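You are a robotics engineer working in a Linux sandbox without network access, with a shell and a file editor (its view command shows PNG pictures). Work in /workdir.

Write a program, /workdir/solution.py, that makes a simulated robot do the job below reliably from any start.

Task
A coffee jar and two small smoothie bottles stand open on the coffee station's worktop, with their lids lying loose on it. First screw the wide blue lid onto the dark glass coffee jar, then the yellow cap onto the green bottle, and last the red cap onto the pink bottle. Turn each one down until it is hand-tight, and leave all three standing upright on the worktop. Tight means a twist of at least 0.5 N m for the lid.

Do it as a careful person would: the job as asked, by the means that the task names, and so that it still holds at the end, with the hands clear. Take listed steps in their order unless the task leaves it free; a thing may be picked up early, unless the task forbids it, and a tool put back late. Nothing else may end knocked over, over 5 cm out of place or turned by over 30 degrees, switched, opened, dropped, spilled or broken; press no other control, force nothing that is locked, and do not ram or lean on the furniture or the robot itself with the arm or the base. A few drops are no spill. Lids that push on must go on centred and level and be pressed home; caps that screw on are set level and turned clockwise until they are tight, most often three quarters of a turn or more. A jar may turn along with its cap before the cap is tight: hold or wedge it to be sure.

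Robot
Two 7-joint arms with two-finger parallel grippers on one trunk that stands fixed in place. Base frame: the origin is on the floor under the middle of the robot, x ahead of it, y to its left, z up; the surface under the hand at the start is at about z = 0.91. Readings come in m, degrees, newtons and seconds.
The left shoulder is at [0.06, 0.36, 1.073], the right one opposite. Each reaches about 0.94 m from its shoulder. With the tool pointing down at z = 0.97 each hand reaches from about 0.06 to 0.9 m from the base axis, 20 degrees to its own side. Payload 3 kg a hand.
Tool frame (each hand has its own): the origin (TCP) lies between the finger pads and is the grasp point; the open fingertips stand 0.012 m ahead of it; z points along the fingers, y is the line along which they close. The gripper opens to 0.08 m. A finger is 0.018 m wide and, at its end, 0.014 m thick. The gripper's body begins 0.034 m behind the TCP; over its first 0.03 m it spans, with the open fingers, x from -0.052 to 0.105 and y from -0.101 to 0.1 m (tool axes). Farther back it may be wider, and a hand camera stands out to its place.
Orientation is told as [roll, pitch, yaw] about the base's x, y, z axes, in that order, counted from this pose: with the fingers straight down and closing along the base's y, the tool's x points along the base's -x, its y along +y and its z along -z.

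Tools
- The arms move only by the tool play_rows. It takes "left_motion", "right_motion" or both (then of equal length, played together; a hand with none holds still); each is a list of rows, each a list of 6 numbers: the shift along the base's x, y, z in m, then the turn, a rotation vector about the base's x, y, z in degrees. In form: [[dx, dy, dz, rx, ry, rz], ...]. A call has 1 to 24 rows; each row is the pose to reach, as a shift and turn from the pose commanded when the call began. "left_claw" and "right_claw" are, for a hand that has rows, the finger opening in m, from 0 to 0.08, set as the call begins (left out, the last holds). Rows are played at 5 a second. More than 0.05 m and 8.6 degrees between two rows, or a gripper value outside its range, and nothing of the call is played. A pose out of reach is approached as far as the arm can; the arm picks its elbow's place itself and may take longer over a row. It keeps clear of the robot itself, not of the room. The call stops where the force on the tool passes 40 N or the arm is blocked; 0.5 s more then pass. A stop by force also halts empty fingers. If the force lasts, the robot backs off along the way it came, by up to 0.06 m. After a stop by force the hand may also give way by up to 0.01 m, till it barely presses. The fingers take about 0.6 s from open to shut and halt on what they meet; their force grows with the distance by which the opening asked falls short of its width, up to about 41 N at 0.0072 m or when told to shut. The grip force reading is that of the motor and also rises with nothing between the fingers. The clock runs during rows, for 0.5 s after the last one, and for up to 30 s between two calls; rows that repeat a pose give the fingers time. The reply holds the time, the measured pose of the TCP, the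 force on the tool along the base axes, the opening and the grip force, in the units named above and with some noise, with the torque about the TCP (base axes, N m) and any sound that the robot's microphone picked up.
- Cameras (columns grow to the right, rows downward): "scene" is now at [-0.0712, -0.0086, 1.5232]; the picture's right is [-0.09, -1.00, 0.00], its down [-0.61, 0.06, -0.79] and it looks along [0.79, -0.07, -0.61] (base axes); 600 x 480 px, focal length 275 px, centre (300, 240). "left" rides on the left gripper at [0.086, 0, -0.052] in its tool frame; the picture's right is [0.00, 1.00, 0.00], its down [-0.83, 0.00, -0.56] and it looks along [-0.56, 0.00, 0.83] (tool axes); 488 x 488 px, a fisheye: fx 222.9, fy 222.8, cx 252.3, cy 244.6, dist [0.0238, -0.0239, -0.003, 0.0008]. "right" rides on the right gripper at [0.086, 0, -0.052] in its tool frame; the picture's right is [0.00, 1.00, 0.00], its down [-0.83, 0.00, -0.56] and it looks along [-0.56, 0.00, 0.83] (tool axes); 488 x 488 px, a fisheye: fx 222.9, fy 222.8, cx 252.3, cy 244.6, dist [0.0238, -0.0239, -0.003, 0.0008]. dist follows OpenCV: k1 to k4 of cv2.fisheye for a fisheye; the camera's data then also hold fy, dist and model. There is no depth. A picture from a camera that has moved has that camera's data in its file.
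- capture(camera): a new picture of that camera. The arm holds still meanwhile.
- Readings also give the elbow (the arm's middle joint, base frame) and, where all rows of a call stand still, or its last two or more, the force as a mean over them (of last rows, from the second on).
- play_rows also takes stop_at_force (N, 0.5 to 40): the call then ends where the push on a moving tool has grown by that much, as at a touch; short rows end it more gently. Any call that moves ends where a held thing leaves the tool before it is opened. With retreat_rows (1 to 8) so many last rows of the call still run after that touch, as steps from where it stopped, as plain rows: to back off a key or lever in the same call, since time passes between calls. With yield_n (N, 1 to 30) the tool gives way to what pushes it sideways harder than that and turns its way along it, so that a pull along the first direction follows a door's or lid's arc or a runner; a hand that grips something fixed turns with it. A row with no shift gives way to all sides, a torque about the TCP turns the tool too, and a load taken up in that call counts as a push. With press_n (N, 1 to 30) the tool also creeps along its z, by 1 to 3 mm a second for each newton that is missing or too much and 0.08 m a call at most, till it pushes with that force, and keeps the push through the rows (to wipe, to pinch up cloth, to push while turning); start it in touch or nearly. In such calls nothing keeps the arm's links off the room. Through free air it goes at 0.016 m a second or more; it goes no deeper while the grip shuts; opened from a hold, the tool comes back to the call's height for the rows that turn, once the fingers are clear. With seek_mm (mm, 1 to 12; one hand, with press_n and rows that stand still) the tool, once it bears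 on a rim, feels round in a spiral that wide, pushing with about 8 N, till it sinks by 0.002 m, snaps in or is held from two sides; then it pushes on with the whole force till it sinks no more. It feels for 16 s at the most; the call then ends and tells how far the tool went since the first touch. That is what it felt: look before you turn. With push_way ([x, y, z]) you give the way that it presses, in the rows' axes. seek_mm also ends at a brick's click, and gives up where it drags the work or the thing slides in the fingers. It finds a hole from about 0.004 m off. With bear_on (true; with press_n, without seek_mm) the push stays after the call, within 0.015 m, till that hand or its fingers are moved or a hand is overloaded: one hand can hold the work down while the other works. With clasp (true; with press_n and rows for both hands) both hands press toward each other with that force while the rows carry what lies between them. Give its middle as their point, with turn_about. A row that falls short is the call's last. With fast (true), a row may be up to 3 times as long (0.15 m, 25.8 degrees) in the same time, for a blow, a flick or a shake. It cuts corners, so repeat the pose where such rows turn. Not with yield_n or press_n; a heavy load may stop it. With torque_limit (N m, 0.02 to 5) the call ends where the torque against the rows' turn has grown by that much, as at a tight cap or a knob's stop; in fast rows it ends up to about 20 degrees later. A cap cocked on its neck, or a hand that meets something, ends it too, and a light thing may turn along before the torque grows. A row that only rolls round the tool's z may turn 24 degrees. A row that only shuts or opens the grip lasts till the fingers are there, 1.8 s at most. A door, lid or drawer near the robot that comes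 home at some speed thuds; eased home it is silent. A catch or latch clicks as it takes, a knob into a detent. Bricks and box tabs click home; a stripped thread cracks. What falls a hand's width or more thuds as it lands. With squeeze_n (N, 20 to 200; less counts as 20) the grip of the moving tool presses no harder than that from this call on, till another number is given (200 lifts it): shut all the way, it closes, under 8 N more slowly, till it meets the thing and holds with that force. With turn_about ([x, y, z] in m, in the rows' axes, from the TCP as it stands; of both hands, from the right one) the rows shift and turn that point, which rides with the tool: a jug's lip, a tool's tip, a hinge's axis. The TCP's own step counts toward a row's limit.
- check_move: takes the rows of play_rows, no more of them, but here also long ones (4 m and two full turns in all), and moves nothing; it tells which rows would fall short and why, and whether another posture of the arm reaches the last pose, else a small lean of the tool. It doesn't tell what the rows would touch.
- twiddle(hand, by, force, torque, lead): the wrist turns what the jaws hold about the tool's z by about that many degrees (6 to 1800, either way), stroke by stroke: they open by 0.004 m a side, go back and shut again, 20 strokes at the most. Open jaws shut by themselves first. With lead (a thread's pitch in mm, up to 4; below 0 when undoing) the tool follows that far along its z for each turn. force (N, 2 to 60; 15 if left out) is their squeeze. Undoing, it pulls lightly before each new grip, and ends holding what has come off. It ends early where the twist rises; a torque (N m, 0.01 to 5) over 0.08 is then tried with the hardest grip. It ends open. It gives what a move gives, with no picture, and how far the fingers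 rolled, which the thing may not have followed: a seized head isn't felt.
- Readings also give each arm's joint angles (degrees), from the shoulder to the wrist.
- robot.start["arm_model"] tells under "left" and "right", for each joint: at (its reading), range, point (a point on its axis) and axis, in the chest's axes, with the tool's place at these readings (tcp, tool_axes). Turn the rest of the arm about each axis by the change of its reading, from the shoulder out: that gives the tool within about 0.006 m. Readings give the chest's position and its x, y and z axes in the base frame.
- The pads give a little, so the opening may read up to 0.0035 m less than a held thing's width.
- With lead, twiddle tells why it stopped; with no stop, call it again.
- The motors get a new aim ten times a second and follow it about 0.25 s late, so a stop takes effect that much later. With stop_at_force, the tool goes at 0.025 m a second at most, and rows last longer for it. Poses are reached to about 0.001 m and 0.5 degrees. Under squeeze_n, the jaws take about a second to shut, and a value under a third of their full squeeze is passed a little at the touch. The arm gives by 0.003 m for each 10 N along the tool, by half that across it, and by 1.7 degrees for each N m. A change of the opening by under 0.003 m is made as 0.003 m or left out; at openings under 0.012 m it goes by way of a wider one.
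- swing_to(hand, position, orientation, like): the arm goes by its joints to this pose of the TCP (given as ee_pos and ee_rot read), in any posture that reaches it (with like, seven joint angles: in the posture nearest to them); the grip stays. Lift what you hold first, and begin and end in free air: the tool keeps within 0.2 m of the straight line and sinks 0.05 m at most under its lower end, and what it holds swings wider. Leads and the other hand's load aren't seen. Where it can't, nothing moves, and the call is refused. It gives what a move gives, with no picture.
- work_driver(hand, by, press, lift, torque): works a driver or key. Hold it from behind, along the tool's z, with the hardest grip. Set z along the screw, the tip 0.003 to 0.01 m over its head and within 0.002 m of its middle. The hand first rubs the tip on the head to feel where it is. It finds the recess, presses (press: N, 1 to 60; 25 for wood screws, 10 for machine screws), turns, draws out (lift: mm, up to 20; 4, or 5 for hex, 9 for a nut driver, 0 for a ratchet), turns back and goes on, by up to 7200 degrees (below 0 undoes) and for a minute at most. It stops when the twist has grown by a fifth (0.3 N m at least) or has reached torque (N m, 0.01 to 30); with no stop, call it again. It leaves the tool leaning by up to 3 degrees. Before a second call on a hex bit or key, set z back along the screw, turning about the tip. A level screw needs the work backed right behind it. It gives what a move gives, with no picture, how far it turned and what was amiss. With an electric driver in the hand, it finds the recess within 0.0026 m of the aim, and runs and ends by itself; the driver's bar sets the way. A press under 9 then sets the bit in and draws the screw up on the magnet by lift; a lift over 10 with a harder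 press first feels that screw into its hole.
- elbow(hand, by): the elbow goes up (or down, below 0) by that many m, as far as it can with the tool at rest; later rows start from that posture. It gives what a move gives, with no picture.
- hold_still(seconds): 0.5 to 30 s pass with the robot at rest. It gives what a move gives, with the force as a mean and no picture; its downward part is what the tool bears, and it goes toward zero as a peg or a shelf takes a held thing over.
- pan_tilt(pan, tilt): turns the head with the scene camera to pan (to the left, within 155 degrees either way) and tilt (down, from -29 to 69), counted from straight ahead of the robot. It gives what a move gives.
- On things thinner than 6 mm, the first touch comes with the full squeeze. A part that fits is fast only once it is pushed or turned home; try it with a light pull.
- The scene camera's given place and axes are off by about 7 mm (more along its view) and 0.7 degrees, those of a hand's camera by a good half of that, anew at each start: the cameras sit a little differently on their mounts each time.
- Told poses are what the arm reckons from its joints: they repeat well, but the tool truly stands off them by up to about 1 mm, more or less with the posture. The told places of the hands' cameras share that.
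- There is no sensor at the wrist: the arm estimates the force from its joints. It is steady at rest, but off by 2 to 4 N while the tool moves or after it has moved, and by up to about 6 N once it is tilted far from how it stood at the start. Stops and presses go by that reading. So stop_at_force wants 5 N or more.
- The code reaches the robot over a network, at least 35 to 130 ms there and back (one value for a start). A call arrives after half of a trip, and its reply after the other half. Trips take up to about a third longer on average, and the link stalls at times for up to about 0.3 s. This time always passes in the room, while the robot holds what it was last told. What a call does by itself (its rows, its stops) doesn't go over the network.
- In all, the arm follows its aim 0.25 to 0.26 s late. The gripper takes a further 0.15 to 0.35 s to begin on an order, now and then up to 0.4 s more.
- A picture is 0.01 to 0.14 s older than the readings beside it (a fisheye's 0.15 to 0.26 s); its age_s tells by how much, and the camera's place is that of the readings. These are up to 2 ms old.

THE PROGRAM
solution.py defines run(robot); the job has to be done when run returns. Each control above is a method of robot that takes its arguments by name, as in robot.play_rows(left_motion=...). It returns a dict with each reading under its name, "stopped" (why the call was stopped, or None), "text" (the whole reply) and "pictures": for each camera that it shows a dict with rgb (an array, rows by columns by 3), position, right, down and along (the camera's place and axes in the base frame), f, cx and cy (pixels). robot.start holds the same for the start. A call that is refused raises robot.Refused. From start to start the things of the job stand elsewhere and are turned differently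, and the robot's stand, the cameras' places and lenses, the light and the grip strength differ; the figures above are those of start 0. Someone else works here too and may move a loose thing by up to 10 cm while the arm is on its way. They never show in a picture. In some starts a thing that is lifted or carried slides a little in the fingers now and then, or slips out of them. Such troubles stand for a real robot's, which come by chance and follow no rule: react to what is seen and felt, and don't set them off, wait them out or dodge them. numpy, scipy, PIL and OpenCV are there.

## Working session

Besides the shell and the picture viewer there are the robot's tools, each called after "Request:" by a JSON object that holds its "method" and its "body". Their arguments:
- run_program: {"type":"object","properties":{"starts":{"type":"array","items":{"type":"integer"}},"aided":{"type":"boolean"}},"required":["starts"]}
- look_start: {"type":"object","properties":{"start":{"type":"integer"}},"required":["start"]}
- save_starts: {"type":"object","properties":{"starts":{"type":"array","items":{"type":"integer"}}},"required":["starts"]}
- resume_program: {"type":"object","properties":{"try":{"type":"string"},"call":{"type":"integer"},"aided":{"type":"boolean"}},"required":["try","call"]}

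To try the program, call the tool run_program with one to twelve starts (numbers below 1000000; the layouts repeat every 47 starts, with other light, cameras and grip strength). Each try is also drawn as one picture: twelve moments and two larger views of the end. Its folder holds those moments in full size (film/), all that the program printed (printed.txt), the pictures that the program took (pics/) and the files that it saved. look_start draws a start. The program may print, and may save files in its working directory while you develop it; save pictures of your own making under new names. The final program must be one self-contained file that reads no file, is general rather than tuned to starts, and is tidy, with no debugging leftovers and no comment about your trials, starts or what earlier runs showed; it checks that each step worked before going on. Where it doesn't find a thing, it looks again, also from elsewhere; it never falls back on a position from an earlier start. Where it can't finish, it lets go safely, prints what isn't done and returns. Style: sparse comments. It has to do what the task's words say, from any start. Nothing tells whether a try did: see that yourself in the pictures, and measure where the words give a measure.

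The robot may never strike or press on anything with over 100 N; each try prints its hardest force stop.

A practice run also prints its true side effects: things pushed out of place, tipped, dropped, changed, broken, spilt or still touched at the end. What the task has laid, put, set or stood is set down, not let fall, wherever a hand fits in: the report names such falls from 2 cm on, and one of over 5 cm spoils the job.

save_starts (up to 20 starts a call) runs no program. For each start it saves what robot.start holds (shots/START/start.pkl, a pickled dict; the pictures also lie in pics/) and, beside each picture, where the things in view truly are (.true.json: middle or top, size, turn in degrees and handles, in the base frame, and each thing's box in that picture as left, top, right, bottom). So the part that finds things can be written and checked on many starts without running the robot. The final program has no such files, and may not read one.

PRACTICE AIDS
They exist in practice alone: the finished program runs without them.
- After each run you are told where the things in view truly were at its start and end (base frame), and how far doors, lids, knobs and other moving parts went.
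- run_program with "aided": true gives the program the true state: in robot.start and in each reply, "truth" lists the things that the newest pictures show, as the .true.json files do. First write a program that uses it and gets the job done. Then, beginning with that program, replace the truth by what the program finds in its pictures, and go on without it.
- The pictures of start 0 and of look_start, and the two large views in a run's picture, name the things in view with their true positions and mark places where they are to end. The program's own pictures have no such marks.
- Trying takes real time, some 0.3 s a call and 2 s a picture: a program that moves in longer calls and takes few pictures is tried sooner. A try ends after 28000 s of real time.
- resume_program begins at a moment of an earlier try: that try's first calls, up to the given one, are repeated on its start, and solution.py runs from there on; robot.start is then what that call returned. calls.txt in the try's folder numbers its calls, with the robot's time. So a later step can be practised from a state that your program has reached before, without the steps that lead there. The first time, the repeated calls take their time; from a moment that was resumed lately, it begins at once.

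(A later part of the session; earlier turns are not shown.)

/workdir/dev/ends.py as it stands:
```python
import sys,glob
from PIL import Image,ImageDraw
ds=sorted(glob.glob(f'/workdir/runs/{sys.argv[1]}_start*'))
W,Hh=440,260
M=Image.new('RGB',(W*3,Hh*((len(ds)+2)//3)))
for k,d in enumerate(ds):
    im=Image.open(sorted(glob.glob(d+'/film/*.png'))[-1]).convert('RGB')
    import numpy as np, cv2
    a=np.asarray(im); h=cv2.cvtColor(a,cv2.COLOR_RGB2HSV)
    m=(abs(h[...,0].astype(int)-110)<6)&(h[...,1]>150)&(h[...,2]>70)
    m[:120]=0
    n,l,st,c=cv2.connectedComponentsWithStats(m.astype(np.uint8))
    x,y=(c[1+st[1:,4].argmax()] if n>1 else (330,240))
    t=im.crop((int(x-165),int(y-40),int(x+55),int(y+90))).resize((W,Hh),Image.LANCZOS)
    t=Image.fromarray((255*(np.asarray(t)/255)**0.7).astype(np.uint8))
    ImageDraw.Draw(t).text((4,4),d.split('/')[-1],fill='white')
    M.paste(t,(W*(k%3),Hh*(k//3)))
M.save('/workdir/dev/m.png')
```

Request:
{"method": "run_program", "body": {"starts": [224,225,226,227,228,229,230,231,232,233,234,235], "aided": false}}

```text
start 224: the program ran to its end; ended at 1157 s after 809 calls; force stops 0; side effects: none; picture: runs/056_start224/film.png
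truly, at the start (base frame, m): coffee jar middle [0.793, -0.19, 0.991], turned -66.0 degrees; smoothie bottle middle [0.714, 0.035, 0.984], turned -62.0 degrees; smoothie bottle middle [0.819, 0.182, 0.984], turned -137.0 degrees; lid middle [0.68, 0.15, 0.917], turned 90.0 degrees; lid middle [0.69, -0.17, 0.923], turned 90.0 degrees; slice of bread middle [0.726, 0.36, 0.923]; side plate middle [0.725, 0.36, 0.92], turned 90.0 degrees; lid middle [0.68, -0.04, 0.917], turned 90.0 degrees; pod coffee brewer lid middle [0.966, 0.295, 1.156], turned to -0.0 degrees (shut 0.0, open 100.0); coffee pod middle [0.74, 0.48, 0.928], turned -90.0 degrees; sugar bowl lid middle [0.885, 0.075, 0.986], turned 90.0 degrees; coffee pod middle [0.72, 0.54, 0.928], turned -90.0 degrees
truly, at the end (base frame, m): coffee jar middle [0.782, -0.183, 0.991], turned -78.0 degrees; smoothie bottle middle [0.708, 0.047, 0.984], turned -76.0 degrees; smoothie bottle middle [0.793, 0.19, 0.984], turned -136.0 degrees; coffee pod middle [0.72, 0.54, 0.928], turned -90.0 degrees; coffee pod middle [0.74, 0.48, 0.928], turned -90.0 degrees; slice of bread middle [0.726, 0.36, 0.923]; side plate middle [0.725, 0.36, 0.92], turned 90.0 degrees
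truly, parts that move: pod coffee brewer lid turns from 0 (shut) to 100 (open) degrees: -0 at the start, -0 to -0 on the way, -0 at the end; toaster browning dial turns from 0 (shut) to 250 (open) degrees: 100 at the start, 100 to 100 on the way, 100 at the end; pod coffee brewer power button slides from 0 (shut) to 3 (open) mm: -0 at the start, -0 to -0 on the way, -0 at the end; toaster cancel button slides from 0 (shut) to 2 (open) mm: -0 at the start, -0 to -0 on the way, -0 at the end; pod coffee brewer brew button slides from 0 (shut) to 3 (open) mm: -0 at the start, -0 to -0 on the way, -0 at the end; kettle lid turns from 0 (shut) to 82 (open) degrees: -0 at the start, -0 to -0 on the way, -0 at the end; kettle switch turns from 0 (shut) to 14 (open) degrees: 0 at the start, 0 to 0 on the way, 0 at the end; top coffee station drawer slides from 0 (shut) to 475 (open) mm: 0 at the start, 0 to 0 on the way, 0 at the end
The blue lid is tight on the coffee jar: 1.37 N m after 287 degrees.
The yellow cap is tight on the green bottle: 1.20 N m after 321 degrees.
The red cap is tight on the pink bottle: 1.07 N m after 299 degrees.

start 225: the program ran to its end; ended at 1093 s after 795 calls; force stops 0; side effects: none; picture: runs/056_start225/film.png
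truly, at the start (base frame, m): coffee jar middle [0.771, -0.115, 0.991], turned -42.0 degrees; smoothie bottle middle [0.581, 0.063, 0.984], turned -3.0 degrees; smoothie bottle middle [0.688, 0.229, 0.984], turned 31.0 degrees; lid middle [0.59, -0.17, 0.923], turned 90.0 degrees; lid middle [0.58, -0.04, 0.917], turned 90.0 degrees; lid middle [0.58, 0.15, 0.917], turned 90.0 degrees; pod coffee brewer lid middle [0.865, 0.295, 1.156], turned to -0.0 degrees (shut 0.0, open 100.0); slice of bread middle [0.625, 0.361, 0.923]; side plate middle [0.625, 0.36, 0.92], turned 90.0 degrees; kettle switch middle [0.839, -0.117, 0.948], turned to 0.0 degrees (shut 0.0, open 14.0); kettle lid middle [0.937, -0.065, 1.125], turned to -0.0 degrees (shut 0.0, open 82.0); sugar bowl lid middle [0.785, 0.075, 0.986], turned 90.0 degrees; coffee pod middle [0.64, 0.48, 0.928], turned -90.0 degrees; sugar bowl middle [0.785, 0.075, 0.942], turned 90.0 degrees; kettle middle [0.936, -0.093, 1.024], turned -90.0 degrees; pod coffee brewer brew button middle [0.966, 0.255, 1.147], slid to -0.0 (shut 0.0, open 0.003)
truly, at the end (base frame, m): coffee jar middle [0.758, -0.112, 0.991], turned -46.0 degrees; smoothie bottle middle [0.58, 0.08, 0.984], turned -19.0 degrees; smoothie bottle middle [0.684, 0.215, 0.984], turned 15.0 degrees; coffee pod middle [0.64, 0.48, 0.928], turned -90.0 degrees; coffee pod middle [0.62, 0.54, 0.928], turned -90.0 degrees; slice of bread middle [0.625, 0.361, 0.923]; lid middle [0.684, 0.215, 1.054], turned 74.0 degrees; side plate middle [0.625, 0.36, 0.92], turned 90.0 degrees; lid middle [0.58, 0.08, 1.054], turned 163.0 degrees
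truly, parts that move: pod coffee brewer lid turns from 0 (shut) to 100 (open) degrees: -0 at the start, -0 to -0 on the way, -0 at the end; kettle switch turns from 0 (shut) to 14 (open) degrees: 0 at the start, 0 to 0 on the way, 0 at the end; kettle lid turns from 0 (shut) to 82 (open) degrees: -0 at the start, -0 to -0 on the way, -0 at the end; pod coffee brewer brew button slides from 0 (shut) to 3 (open) mm: -0 at the start, -0 to -0 on the way, -0 at the end; toaster browning dial turns from 0 (shut) to 250 (open) degrees: 100 at the start, 100 to 100 on the way, 100 at the end; toaster lever slides from 0 (shut) to 76 (open) mm: -0 at the start, -0 to -0 on the way, -0 at the end; pod coffee brewer power button slides from 0 (shut) to 3 (open) mm: -0 at the start, -0 to -0 on the way, -0 at the end; toaster cancel button slides from 0 (shut) to 2 (open) mm: -0 at the start, -0 to -0 on the way, -0 at the end
The blue lid is tight on the coffee jar: 1.29 N m after 281 degrees.
The yellow cap is tight on the green bottle: 1.30 N m after 299 degrees.
The red cap is tight on the pink bottle: 1.27 N m after 292 degrees.

start 226: the program ran to its end; ended at 1159 s after 813 calls; force stops 0; side effects: none; picture: runs/056_start226/film.png
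truly, at the start (base frame, m): coffee jar middle [0.777, -0.181, 0.991], turned 102.0 degrees; smoothie bottle middle [0.742, -0.05, 0.984], turned 13.0 degrees; smoothie bottle middle [0.777, 0.21, 0.984], turned -41.0 degrees; lid middle [0.63, 0.15, 0.917], turned 90.0 degrees; lid middle [0.64, -0.17, 0.923], turned 90.0 degrees; slice of bread middle [0.675, 0.361, 0.923]; pod coffee brewer lid middle [0.915, 0.295, 1.156], turned to -0.0 degrees (shut 0.0, open 100.0); side plate middle [0.675, 0.36, 0.92], turned 90.0 degrees; sugar bowl lid middle [0.835, 0.075, 0.986], turned 90.0 degrees; lid middle [0.63, -0.04, 0.917], turned 90.0 degrees; kettle lid middle [0.987, -0.065, 1.125], turned to -0.0 degrees (shut 0.0, open 82.0); sugar bowl middle [0.835, 0.075, 0.942], turned 90.0 degrees; kettle switch middle [0.889, -0.117, 0.948], turned to 0.0 degrees (shut 0.0, open 14.0); coffee pod middle [0.69, 0.48, 0.928], turned -90.0 degrees; pod coffee brewer brew button middle [1.016, 0.255, 1.147], slid to -0.0 (shut 0.0, open 0.003)
truly, at the end (base frame, m): coffee jar middle [0.768, -0.172, 0.991], turned 103.0 degrees; smoothie bottle middle [0.722, -0.026, 0.984], turned 14.0 degrees; smoothie bottle middle [0.77, 0.199, 0.984], turned -46.0 degrees; coffee pod middle [0.67, 0.54, 0.928], turned -90.0 degrees; coffee pod middle [0.69, 0.48, 0.928], turned -90.0 degrees; slice of bread middle [0.675, 0.361, 0.923]; side plate middle [0.675, 0.36, 0.92], turned 90.0 degrees
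truly, parts that move: pod coffee brewer lid turns from 0 (shut) to 100 (open) degrees: -0 at the start, -0 to -0 on the way, -0 at the end; kettle lid turns from 0 (shut) to 82 (open) degrees: -0 at the start, -0 to -0 on the way, -0 at the end; kettle switch turns from 0 (shut) to 14 (open) degrees: 0 at the start, 0 to 0 on the way, 0 at the end; pod coffee brewer brew button slides from 0 (shut) to 3 (open) mm: -0 at the start, -0 to -0 on the way, -0 at the end; toaster browning dial turns from 0 (shut) to 250 (open) degrees: 100 at the start, 100 to 100 on the way, 100 at the end; pod coffee brewer power button slides from 0 (shut) to 3 (open) mm: -0 at the start, -0 to -0 on the way, -0 at the end; toaster lever slides from 0 (shut) to 76 (open) mm: -0 at the start, -0 to -0 on the way, -0 at the end; toaster cancel button slides from 0 (shut) to 2 (open) mm: -0 at the start, -0 to -0 on the way, -0 at the end
The blue lid is tight on the coffee jar: 1.48 N m after 275 degrees.
The yellow cap is tight on the green bottle: 1.13 N m after 308 degrees.
The red cap is tight on the pink bottle: 0.94 N m after 295 degrees.

start 227: the program ran to its end; ended at 1141 s after 830 calls; force stops 0; side effects: none; picture: runs/056_start227/film.png
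truly, at the start (base frame, m): coffee jar middle [0.818, -0.231, 0.991], turned 4.0 degrees; smoothie bottle middle [0.791, -0.081, 0.984], turned -78.0 degrees; smoothie bottle middle [0.827, 0.15, 0.984], turned -57.0 degrees; lid middle [0.69, -0.22, 0.923], turned 90.0 degrees; lid middle [0.68, 0.1, 0.917], turned 90.0 degrees; slice of bread middle [0.726, 0.31, 0.923]; side plate middle [0.725, 0.31, 0.92], turned 90.0 degrees
truly, at the end (base frame, m): coffee jar middle [0.804, -0.236, 0.991], turned 2.0 degrees; smoothie bottle middle [0.788, -0.092, 0.984], turned -77.0 degrees; smoothie bottle middle [0.785, 0.161, 0.984], turned -60.0 degrees; coffee pod middle [0.72, 0.49, 0.928], turned -90.0 degrees; coffee pod middle [0.74, 0.43, 0.928], turned -90.0 degrees; slice of bread middle [0.726, 0.31, 0.923]
truly, parts that move: pod coffee brewer lid turns from 0 (shut) to 100 (open) degrees: -0 at the start, -0 to -0 on the way, -0 at the end; toaster browning dial turns from 0 (shut) to 250 (open) degrees: 100 at the start, 100 to 100 on the way, 100 at the end; toaster lever slides from 0 (shut) to 76 (open) mm: -0 at the start, -0 to -0 on the way, -0 at the end; toaster cancel button slides from 0 (shut) to 2 (open) mm: -0 at the start, -0 to -0 on the way, -0 at the end; pod coffee brewer power button slides from 0 (shut) to 3 (open) mm: -0 at the start, -0 to -0 on the way, -0 at the end; pod coffee brewer brew button slides from 0 (shut) to 3 (open) mm: -0 at the start, -0 to -0 on the way, -0 at the end; kettle lid turns from 0 (shut) to 82 (open) degrees: -0 at the start, -0 to -0 on the way, -0 at the end; kettle switch turns from 0 (shut) to 14 (open) degrees: 0 at the start, 0 to 0 on the way, 0 at the end
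The blue lid is tight on the coffee jar: 1.56 N m after 281 degrees.
The yellow cap is tight on the green bottle: 1.02 N m after 298 degrees.
The red cap is tight on the pink bottle: 1.02 N m after 295 degrees.

start 228: the program ran to its end; ended at 1560 s after 1054 calls; force stops 0; side effects: none; picture: runs/056_start228/film.png
truly, at the start (base frame, m): coffee jar middle [0.693, -0.217, 0.991], turned 127.0 degrees; smoothie bottle middle [0.603, -0.057, 0.984], turned -49.0 degrees; smoothie bottle middle [0.687, -0.004, 0.984], turned 93.0 degrees; lid middle [0.59, -0.27, 0.923], turned 90.0 degrees; pod coffee brewer lid middle [0.866, 0.195, 1.156], turned to -0.0 degrees (shut 0.0, open 100.0); lid middle [0.58, -0.14, 0.917], turned 90.0 degrees; lid middle [0.58, 0.05, 0.917], turned 90.0 degrees; slice of bread middle [0.626, 0.26, 0.923]; side plate middle [0.625, 0.26, 0.92], turned 90.0 degrees; kettle switch middle [0.839, -0.217, 0.948], turned to 0.0 degrees (shut 0.0, open 14.0); sugar bowl lid middle [0.785, -0.025, 0.986], turned 90.0 degrees; kettle lid middle [0.937, -0.165, 1.125], turned to -0.0 degrees (shut 0.0, open 82.0); pod coffee brewer brew button middle [0.966, 0.155, 1.147], slid to -0.0 (shut 0.0, open 0.003)
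truly, at the end (base frame, m): coffee jar middle [0.7, -0.231, 0.991], turned 126.0 degrees; smoothie bottle middle [0.614, -0.07, 0.984], turned -49.0 degrees; smoothie bottle middle [0.674, 0.005, 0.984], turned 74.0 degrees; coffee pod middle [0.62, 0.44, 0.928], turned -90.0 degrees; lid middle [0.7, -0.231, 1.063], turned -150.0 degrees; coffee pod middle [0.64, 0.38, 0.928], turned -90.0 degrees; slice of bread middle [0.626, 0.26, 0.923]; side plate middle [0.625, 0.26, 0.92], turned 90.0 degrees
truly, parts that move: pod coffee brewer lid turns from 0 (shut) to 100 (open) degrees: -0 at the start, -0 to -0 on the way, -0 at the end; kettle switch turns from 0 (shut) to 14 (open) degrees: 0 at the start, 0 to 0 on the way, 0 at the end; kettle lid turns from 0 (shut) to 82 (open) degrees: -0 at the start, -0 to -0 on the way, -0 at the end; pod coffee brewer brew button slides from 0 (shut) to 3 (open) mm: -0 at the start, -0 to -0 on the way, -0 at the end; toaster browning dial turns from 0 (shut) to 250 (open) degrees: 100 at the start, 100 to 100 on the way, 100 at the end; toaster lever slides from 0 (shut) to 76 (open) mm: -0 at the start, -0 to -0 on the way, -0 at the end; pod coffee brewer power button slides from 0 (shut) to 3 (open) mm: -0 at the start, -0 to -0 on the way, -0 at the end; toaster cancel button slides from 0 (shut) to 2 (open) mm: -0 at the start, -0 to -0 on the way, -0 at the end
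The blue lid is tight on the coffee jar: 1.28 N m after 275 degrees.
The yellow cap is tight on the green bottle: 1.01 N m after 320 degrees.
Looking again: the left hand was stopped: stopped in row 13 (left hand): the held thing left the tool; the commanded pose is now the measured one
Looking again: the left hand was stopped: stopped in row 13 (left hand): the held thing left the tool; the commanded pose is now the measured one
Looking again: the red cap lay upside down
The red cap is tight on the pink bottle: 0.95 N m after 350 degrees.

start 229: the program ran to its end; ended at 1060 s after 775 calls; force stops 0; side effects: none; picture: runs/056_start229/film.png
truly, at the start (base frame, m): coffee jar middle [0.761, -0.224, 0.991], turned -77.0 degrees; smoothie bottle middle [0.666, -0.102, 0.984], turned 155.0 degrees; smoothie bottle middle [0.737, 0.113, 0.984], turned 74.0 degrees; lid middle [0.59, -0.27, 0.923], turned 90.0 degrees; pod coffee brewer lid middle [0.866, 0.195, 1.156], turned to -0.0 degrees (shut 0.0, open 100.0); lid middle [0.58, -0.14, 0.917], turned 90.0 degrees; lid middle [0.58, 0.05, 0.917], turned 90.0 degrees; slice of bread middle [0.626, 0.26, 0.923]; side plate middle [0.625, 0.26, 0.92], turned 90.0 degrees; coffee pod middle [0.64, 0.38, 0.928], turned -90.0 degrees; sugar bowl lid middle [0.785, -0.025, 0.986], turned 90.0 degrees; coffee pod middle [0.62, 0.44, 0.928], turned -90.0 degrees; sugar bowl middle [0.785, -0.025, 0.942], turned 90.0 degrees; toaster browning dial middle [0.808, 0.37, 0.948], turned to 100.0 degrees (shut 0.0, open 250.0); kettle switch middle [0.839, -0.217, 0.948], turned to 0.0 degrees (shut 0.0, open 14.0)
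truly, at the end (base frame, m): coffee jar middle [0.747, -0.221, 0.991], turned -77.0 degrees; smoothie bottle middle [0.662, -0.115, 0.984], turned 150.0 degrees; smoothie bottle middle [0.729, 0.104, 0.984], turned 75.0 degrees; coffee pod middle [0.62, 0.44, 0.928], turned -90.0 degrees; coffee pod middle [0.64, 0.38, 0.928], turned -90.0 degrees; slice of bread middle [0.626, 0.26, 0.923]; lid middle [0.747, -0.221, 1.063], turned -150.0 degrees; side plate middle [0.625, 0.26, 0.92], turned 90.0 degrees; lid middle [0.662, -0.115, 1.054], turned 174.0 degrees
truly, parts that move: pod coffee brewer lid turns from 0 (shut) to 100 (open) degrees: -0 at the start, -0 to -0 on the way, -0 at the end; toaster browning dial turns from 0 (shut) to 250 (open) degrees: 100 at the start, 100 to 100 on the way, 100 at the end; kettle switch turns from 0 (shut) to 14 (open) degrees: 0 at the start, 0 to 0 on the way, 0 at the end; toaster lever slides from 0 (shut) to 76 (open) mm: -0 at the start, -0 to -0 on the way, -0 at the end; toaster cancel button slides from 0 (shut) to 2 (open) mm: -0 at the start, -0 to -0 on the way, -0 at the end; pod coffee brewer power button slides from 0 (shut) to 3 (open) mm: -0 at the start, -0 to -0 on the way, -0 at the end; pod coffee brewer brew button slides from 0 (shut) to 3 (open) mm: -0 at the start, -0 to -0 on the way, -0 at the end; kettle lid turns from 0 (shut) to 82 (open) degrees: -0 at the start, -0 to -0 on the way, -0 at the end
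The blue lid is tight on the coffee jar: 1.52 N m after 278 degrees.
The yellow cap is tight on the green bottle: 1.29 N m after 287 degrees.
The red cap is tight on the pink bottle: 1.17 N m after 295 degrees.

start 230: the program ran to its end; ended at 1215 s after 836 calls; force stops 0; side effects: none; picture: runs/056_start230/film.png
truly, at the start (base frame, m): coffee jar middle [0.746, -0.159, 0.991], turned -154.0 degrees; smoothie bottle middle [0.6, -0.041, 0.984], turned -22.0 degrees; smoothie bottle middle [0.782, 0.125, 0.984], turned -126.0 degrees; lid middle [0.64, -0.27, 0.923], turned 90.0 degrees; lid middle [0.63, -0.14, 0.917], turned 90.0 degrees; lid middle [0.63, 0.05, 0.917], turned 90.0 degrees; slice of bread middle [0.676, 0.261, 0.923]; side plate middle [0.675, 0.26, 0.92], turned 90.0 degrees
truly, at the end (base frame, m): coffee jar middle [0.738, -0.167, 0.991], turned -166.0 degrees; smoothie bottle middle [0.613, -0.046, 0.984], turned -20.0 degrees; smoothie bottle middle [0.775, 0.112, 0.984], turned -136.0 degrees; coffee pod middle [0.67, 0.44, 0.928], turned -90.0 degrees; coffee pod middle [0.69, 0.38, 0.928], turned -90.0 degrees; slice of bread middle [0.676, 0.261, 0.923]; lid middle [0.738, -0.167, 1.063], turned -161.0 degrees; side plate middle [0.675, 0.26, 0.92], turned 90.0 degrees
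truly, parts that move: pod coffee brewer lid turns from 0 (shut) to 100 (open) degrees: -0 at the start, -0 to -0 on the way, -0 at the end; toaster browning dial turns from 0 (shut) to 250 (open) degrees: 100 at the start, 100 to 100 on the way, 100 at the end; toaster lever slides from 0 (shut) to 76 (open) mm: -0 at the start, -0 to -0 on the way, -0 at the end; toaster cancel button slides from 0 (shut) to 2 (open) mm: -0 at the start, -0 to -0 on the way, -0 at the end; pod coffee brewer power button slides from 0 (shut) to 3 (open) mm: -0 at the start, -0 to -0 on the way, -0 at the end; pod coffee brewer brew button slides from 0 (shut) to 3 (open) mm: -0 at the start, -0 to -0 on the way, -0 at the end; kettle lid turns from 0 (shut) to 82 (open) degrees: -0 at the start, -0 to -0 on the way, -0 at the end; kettle switch turns from 0 (shut) to 14 (open) degrees: 0 at the start, 0 to 0 on the way, 0 at the end
The blue lid is tight on the coffee jar: 1.30 N m after 297 degrees.
The yellow cap is tight on the green bottle: 0.94 N m after 311 degrees.
The red cap is tight on the pink bottle: 0.95 N m after 298 degrees.

start 231: the program ran to its end; ended at 1144 s after 795 calls; force stops 0; side effects: none; picture: runs/056_start231/film.png
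truly, at the start (base frame, m): coffee jar middle [0.786, -0.227, 0.991], turned -64.0 degrees; smoothie bottle middle [0.609, 0.03, 0.984], turned -100.0 degrees; smoothie bottle middle [0.782, 0.114, 0.984], turned -98.0 degrees; pod coffee brewer lid middle [0.916, 0.245, 1.156], turned to -0.0 degrees (shut 0.0, open 100.0); slice of bread middle [0.676, 0.31, 0.923]; side plate middle [0.675, 0.31, 0.92], turned 90.0 degrees; lid middle [0.63, 0.1, 0.917], turned 90.0 degrees; coffee pod middle [0.69, 0.43, 0.928], turned -90.0 degrees; pod coffee brewer brew button middle [1.016, 0.205, 1.147], slid to -0.0 (shut 0.0, open 0.003); pod coffee brewer power button middle [1.016, 0.285, 1.147], slid to -0.0 (shut 0.0, open 0.003); lid middle [0.64, -0.22, 0.923], turned 90.0 degrees; sugar bowl lid middle [0.835, 0.025, 0.986], turned 90.0 degrees; coffee pod middle [0.67, 0.49, 0.928], turned -90.0 degrees; toaster browning dial middle [0.858, 0.42, 0.948], turned to 100.0 degrees (shut 0.0, open 250.0); pod coffee brewer middle [0.979, 0.188, 1.027], turned -90.0 degrees; sugar bowl middle [0.835, 0.025, 0.942], turned 90.0 degrees
truly, at the end (base frame, m): coffee jar middle [0.775, -0.219, 0.991], turned -74.0 degrees; smoothie bottle middle [0.611, 0.044, 0.984], turned -105.0 degrees; smoothie bottle middle [0.771, 0.116, 0.984], turned -108.0 degrees; coffee pod middle [0.67, 0.49, 0.928], turned -90.0 degrees; coffee pod middle [0.69, 0.43, 0.928], turned -90.0 degrees; slice of bread middle [0.676, 0.31, 0.923]; side plate middle [0.675, 0.31, 0.92], turned 90.0 degrees; lid middle [0.775, -0.219, 1.063], turned -158.0 degrees
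truly, parts that move: pod coffee brewer lid turns from 0 (shut) to 100 (open) degrees: -0 at the start, -0 to -0 on the way, -0 at the end; pod coffee brewer brew button slides from 0 (shut) to 3 (open) mm: -0 at the start, -0 to -0 on the way, -0 at the end; pod coffee brewer power button slides from 0 (shut) to 3 (open) mm: -0 at the start, -0 to -0 on the way, -0 at the end; toaster browning dial turns from 0 (shut) to 250 (open) degrees: 100 at the start, 100 to 100 on the way, 100 at the end; toaster lever slides from 0 (shut) to 76 (open) mm: -0 at the start, -0 to -0 on the way, -0 at the end; toaster cancel button slides from 0 (shut) to 2 (open) mm: -0 at the start, -0 to -0 on the way, -0 at the end; kettle lid turns from 0 (shut) to 82 (open) degrees: -0 at the start, -0 to -0 on the way, -0 at the end; kettle switch turns from 0 (shut) to 14 (open) degrees: 0 at the start, 0 to 0 on the way, 0 at the end
The blue lid is tight on the coffee jar: 1.11 N m after 284 degrees.
The yellow cap is tight on the green bottle: 1.38 N m after 282 degrees.
The red cap is tight on the pink bottle: 1.25 N m after 303 degrees.

start 232: the program ran to its end; ended at 1063 s after 766 calls; force stops 0; side effects: none; picture: runs/056_start232/film.png
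truly, at the start (base frame, m): coffee jar middle [0.779, -0.151, 0.991], turned 25.0 degrees; smoothie bottle middle [0.713, -0.008, 0.984], turned 14.0 degrees; smoothie bottle middle [0.793, 0.145, 0.984], turned -140.0 degrees; lid middle [0.64, -0.22, 0.923], turned 90.0 degrees; lid middle [0.63, 0.1, 0.917], turned 90.0 degrees; lid middle [0.63, -0.09, 0.917], turned 90.0 degrees; pod coffee brewer lid middle [0.916, 0.245, 1.156], turned to -0.0 degrees (shut 0.0, open 100.0); slice of bread middle [0.675, 0.311, 0.923]; side plate middle [0.675, 0.31, 0.92], turned 90.0 degrees
truly, at the end (base frame, m): coffee jar middle [0.772, -0.141, 0.991], turned 17.0 degrees; smoothie bottle middle [0.709, 0.006, 0.984], turned 15.0 degrees; smoothie bottle middle [0.782, 0.149, 0.984], turned -139.0 degrees; coffee pod middle [0.67, 0.49, 0.928], turned -90.0 degrees; coffee pod middle [0.69, 0.43, 0.928], turned -90.0 degrees; slice of bread middle [0.675, 0.311, 0.923]; side plate middle [0.675, 0.31, 0.92], turned 90.0 degrees
truly, parts that move: pod coffee brewer lid turns from 0 (shut) to 100 (open) degrees: -0 at the start, -0 to -0 on the way, -0 at the end; toaster browning dial turns from 0 (shut) to 250 (open) degrees: 100 at the start, 100 to 100 on the way, 100 at the end; pod coffee brewer power button slides from 0 (shut) to 3 (open) mm: -0 at the start, -0 to -0 on the way, -0 at the end; toaster lever slides from 0 (shut) to 76 (open) mm: -0 at the start, -0 to -0 on the way, -0 at the end; pod coffee brewer brew button slides from 0 (shut) to 3 (open) mm: -0 at the start, -0 to -0 on the way, -0 at the end; toaster cancel button slides from 0 (shut) to 2 (open) mm: -0 at the start, -0 to -0 on the way, -0 at the end; kettle lid turns from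 0 (shut) to 82 (open) degrees: -0 at the start, -0 to -0 on the way, -0 at the end; kettle switch turns from 0 (shut) to 14 (open) degrees: 0 at the start, 0 to 0 on the way, 0 at the end
The blue lid is tight on the coffee jar: 1.27 N m after 284 degrees.
The yellow cap is tight on the green bottle: 1.03 N m after 308 degrees.
The red cap is tight on the pink bottle: 0.91 N m after 302 degrees.

start 233: the program ran to its end; ended at 1182 s after 839 calls; force stops 0; side effects: none; picture: runs/056_start233/film.png
truly, at the start (base frame, m): coffee jar middle [0.761, -0.222, 0.991], turned 19.0 degrees; smoothie bottle middle [0.674, -0.048, 0.984], turned -136.0 degrees; smoothie bottle middle [0.796, 0.083, 0.984], turned 169.0 degrees; lid middle [0.64, -0.27, 0.923], turned 90.0 degrees; lid middle [0.63, -0.14, 0.917], turned 90.0 degrees; slice of bread middle [0.676, 0.261, 0.923]; lid middle [0.63, 0.05, 0.917], turned 90.0 degrees; side plate middle [0.675, 0.26, 0.92], turned 90.0 degrees; kettle switch middle [0.89, -0.217, 0.948], turned to 0.0 degrees (shut 0.0, open 14.0); coffee pod middle [0.69, 0.38, 0.928], turned -90.0 degrees; pod coffee brewer lid middle [0.916, 0.195, 1.156], turned to -0.0 degrees (shut 0.0, open 100.0); coffee pod middle [0.67, 0.44, 0.928], turned -90.0 degrees; kettle lid middle [0.987, -0.165, 1.125], turned to -0.0 degrees (shut 0.0, open 82.0)
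truly, at the end (base frame, m): coffee jar middle [0.762, -0.228, 0.991], turned 15.0 degrees; smoothie bottle middle [0.681, -0.035, 0.984], turned -137.0 degrees; smoothie bottle middle [0.785, 0.074, 0.984], turned 165.0 degrees; coffee pod middle [0.67, 0.44, 0.928], turned -90.0 degrees; coffee pod middle [0.69, 0.38, 0.928], turned -90.0 degrees; lid middle [0.762, -0.228, 1.063], turned -154.0 degrees; slice of bread middle [0.676, 0.261, 0.923]; side plate middle [0.675, 0.26, 0.92], turned 90.0 degrees
truly, parts that move: kettle switch turns from 0 (shut) to 14 (open) degrees: 0 at the start, 0 to 0 on the way, 0 at the end; pod coffee brewer lid turns from 0 (shut) to 100 (open) degrees: -0 at the start, -0 to -0 on the way, -0 at the end; kettle lid turns from 0 (shut) to 82 (open) degrees: -0 at the start, -0 to -0 on the way, -0 at the end; toaster browning dial turns from 0 (shut) to 250 (open) degrees: 100 at the start, 100 to 100 on the way, 100 at the end; toaster lever slides from 0 (shut) to 76 (open) mm: -0 at the start, -0 to -0 on the way, -0 at the end; toaster cancel button slides from 0 (shut) to 2 (open) mm: -0 at the start, -0 to -0 on the way, -0 at the end; pod coffee brewer power button slides from 0 (shut) to 3 (open) mm: -0 at the start, -0 to -0 on the way, -0 at the end; pod coffee brewer brew button slides from 0 (shut) to 3 (open) mm: -0 at the start, -0 to -0 on the way, -0 at the end
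The blue lid is tight on the coffee jar: 1.28 N m after 278 degrees.
The yellow cap is tight on the green bottle: 1.19 N m after 308 degrees.
The red cap is tight on the pink bottle: 1.05 N m after 289 degrees.

start 234: the program ran to its end; ended at 1124 s after 781 calls; force stops 0; side effects: none; picture: runs/056_start234/film.png
truly, at the start (base frame, m): coffee jar middle [0.779, -0.22, 0.991], turned -92.0 degrees; smoothie bottle middle [0.666, -0.067, 0.984], turned 15.0 degrees; smoothie bottle middle [0.822, 0.105, 0.984], turned 68.0 degrees; lid middle [0.69, -0.27, 0.923], turned 90.0 degrees; lid middle [0.68, -0.14, 0.917], turned 90.0 degrees; slice of bread middle [0.726, 0.26, 0.923]; lid middle [0.68, 0.05, 0.917], turned 90.0 degrees; side plate middle [0.725, 0.26, 0.92], turned 90.0 degrees
truly, at the end (base frame, m): coffee jar middle [0.775, -0.217, 0.991], turned -103.0 degrees; smoothie bottle middle [0.666, -0.053, 0.984], turned 14.0 degrees; smoothie bottle middle [0.808, 0.104, 0.984], turned 64.0 degrees; coffee pod middle [0.72, 0.44, 0.928], turned -90.0 degrees; lid middle [0.775, -0.217, 1.063], turned -160.0 degrees; coffee pod middle [0.74, 0.38, 0.928], turned -90.0 degrees
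truly, parts that move: pod coffee brewer lid turns from 0 (shut) to 100 (open) degrees: -0 at the start, -0 to -0 on the way, -0 at the end; toaster browning dial turns from 0 (shut) to 250 (open) degrees: 100 at the start, 100 to 100 on the way, 100 at the end; toaster lever slides from 0 (shut) to 76 (open) mm: -0 at the start, -0 to -0 on the way, -0 at the end; toaster cancel button slides from 0 (shut) to 2 (open) mm: -0 at the start, -0 to -0 on the way, -0 at the end; pod coffee brewer power button slides from 0 (shut) to 3 (open) mm: -0 at the start, -0 to -0 on the way, -0 at the end; pod coffee brewer brew button slides from 0 (shut) to 3 (open) mm: -0 at the start, -0 to -0 on the way, -0 at the end; kettle lid turns from 0 (shut) to 82 (open) degrees: -0 at the start, -0 to -0 on the way, -0 at the end; kettle switch turns from 0 (shut) to 14 (open) degrees: 0 at the start, 0 to 0 on the way, 0 at the end
The blue lid is tight on the coffee jar: 1.17 N m after 287 degrees.
The yellow cap is tight on the green bottle: 1.39 N m after 281 degrees.
The red cap is tight on the pink bottle: 1.17 N m after 290 degrees.

start 235: the program ran to its end; ended at 1066 s after 773 calls; force stops 0; side effects: none; picture: runs/056_start235/film.png
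truly, at the start (base frame, m): coffee jar middle [0.717, -0.237, 0.991], turned -89.0 degrees; smoothie bottle middle [0.553, 0.037, 0.984], turned 180.0 degrees; smoothie bottle middle [0.656, 0.107, 0.984], turned 156.0 degrees; pod coffee brewer lid middle [0.866, 0.245, 1.156], turned to -0.0 degrees (shut 0.0, open 100.0); lid middle [0.59, -0.22, 0.923], turned 90.0 degrees; lid middle [0.58, -0.09, 0.917], turned 90.0 degrees; lid middle [0.58, 0.1, 0.917], turned 90.0 degrees; sugar bowl lid middle [0.785, 0.025, 0.986], turned 90.0 degrees; pod coffee brewer brew button middle [0.966, 0.205, 1.147], slid to -0.0 (shut 0.0, open 0.003); slice of bread middle [0.625, 0.311, 0.923]; side plate middle [0.625, 0.31, 0.92], turned 90.0 degrees; pod coffee brewer power button middle [0.966, 0.285, 1.147], slid to -0.0 (shut 0.0, open 0.003); sugar bowl middle [0.785, 0.025, 0.942], turned 90.0 degrees; kettle switch middle [0.84, -0.167, 0.948], turned to 0.0 degrees (shut 0.0, open 14.0); pod coffee brewer middle [0.928, 0.188, 1.027], turned -90.0 degrees; coffee pod middle [0.64, 0.43, 0.928], turned -90.0 degrees
truly, at the end (base frame, m): coffee jar middle [0.715, -0.223, 0.991], turned -92.0 degrees; smoothie bottle middle [0.565, 0.048, 0.984], turned 159.0 degrees; smoothie bottle middle [0.65, 0.095, 0.984], turned 156.0 degrees; coffee pod middle [0.62, 0.49, 0.928], turned -90.0 degrees; coffee pod middle [0.64, 0.43, 0.928], turned -90.0 degrees; lid middle [0.715, -0.223, 1.063], turned -152.0 degrees; slice of bread middle [0.625, 0.311, 0.923]; side plate middle [0.625, 0.31, 0.92], turned 90.0 degrees
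truly, parts that move: pod coffee brewer lid turns from 0 (shut) to 100 (open) degrees: -0 at the start, -0 to -0 on the way, -0 at the end; pod coffee brewer brew button slides from 0 (shut) to 3 (open) mm: -0 at the start, -0 to -0 on the way, -0 at the end; pod coffee brewer power button slides from 0 (shut) to 3 (open) mm: -0 at the start, -0 to -0 on the way, -0 at the end; kettle switch turns from 0 (shut) to 14 (open) degrees: 0 at the start, 0 to 0 on the way, 0 at the end; kettle lid turns from 0 (shut) to 82 (open) degrees: -0 at the start, -0 to -0 on the way, -0 at the end; toaster browning dial turns from 0 (shut) to 250 (open) degrees: 100 at the start, 100 to 100 on the way, 100 at the end; toaster lever slides from 0 (shut) to 76 (open) mm: -0 at the start, -0 to -0 on the way, -0 at the end; toaster cancel button slides from 0 (shut) to 2 (open) mm: -0 at the start, -0 to -0 on the way, -0 at the end
The blue lid is tight on the coffee jar: 1.45 N m after 278 degrees.
The yellow cap is tight on the green bottle: 1.12 N m after 305 degrees.
The red cap is tight on the pink bottle: 0.98 N m after 289 degrees.
```

```bash
cd /workdir; python dev/ends.py 056; cmp solution.py dev/final_055.py && echo same
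```

```text
same
```

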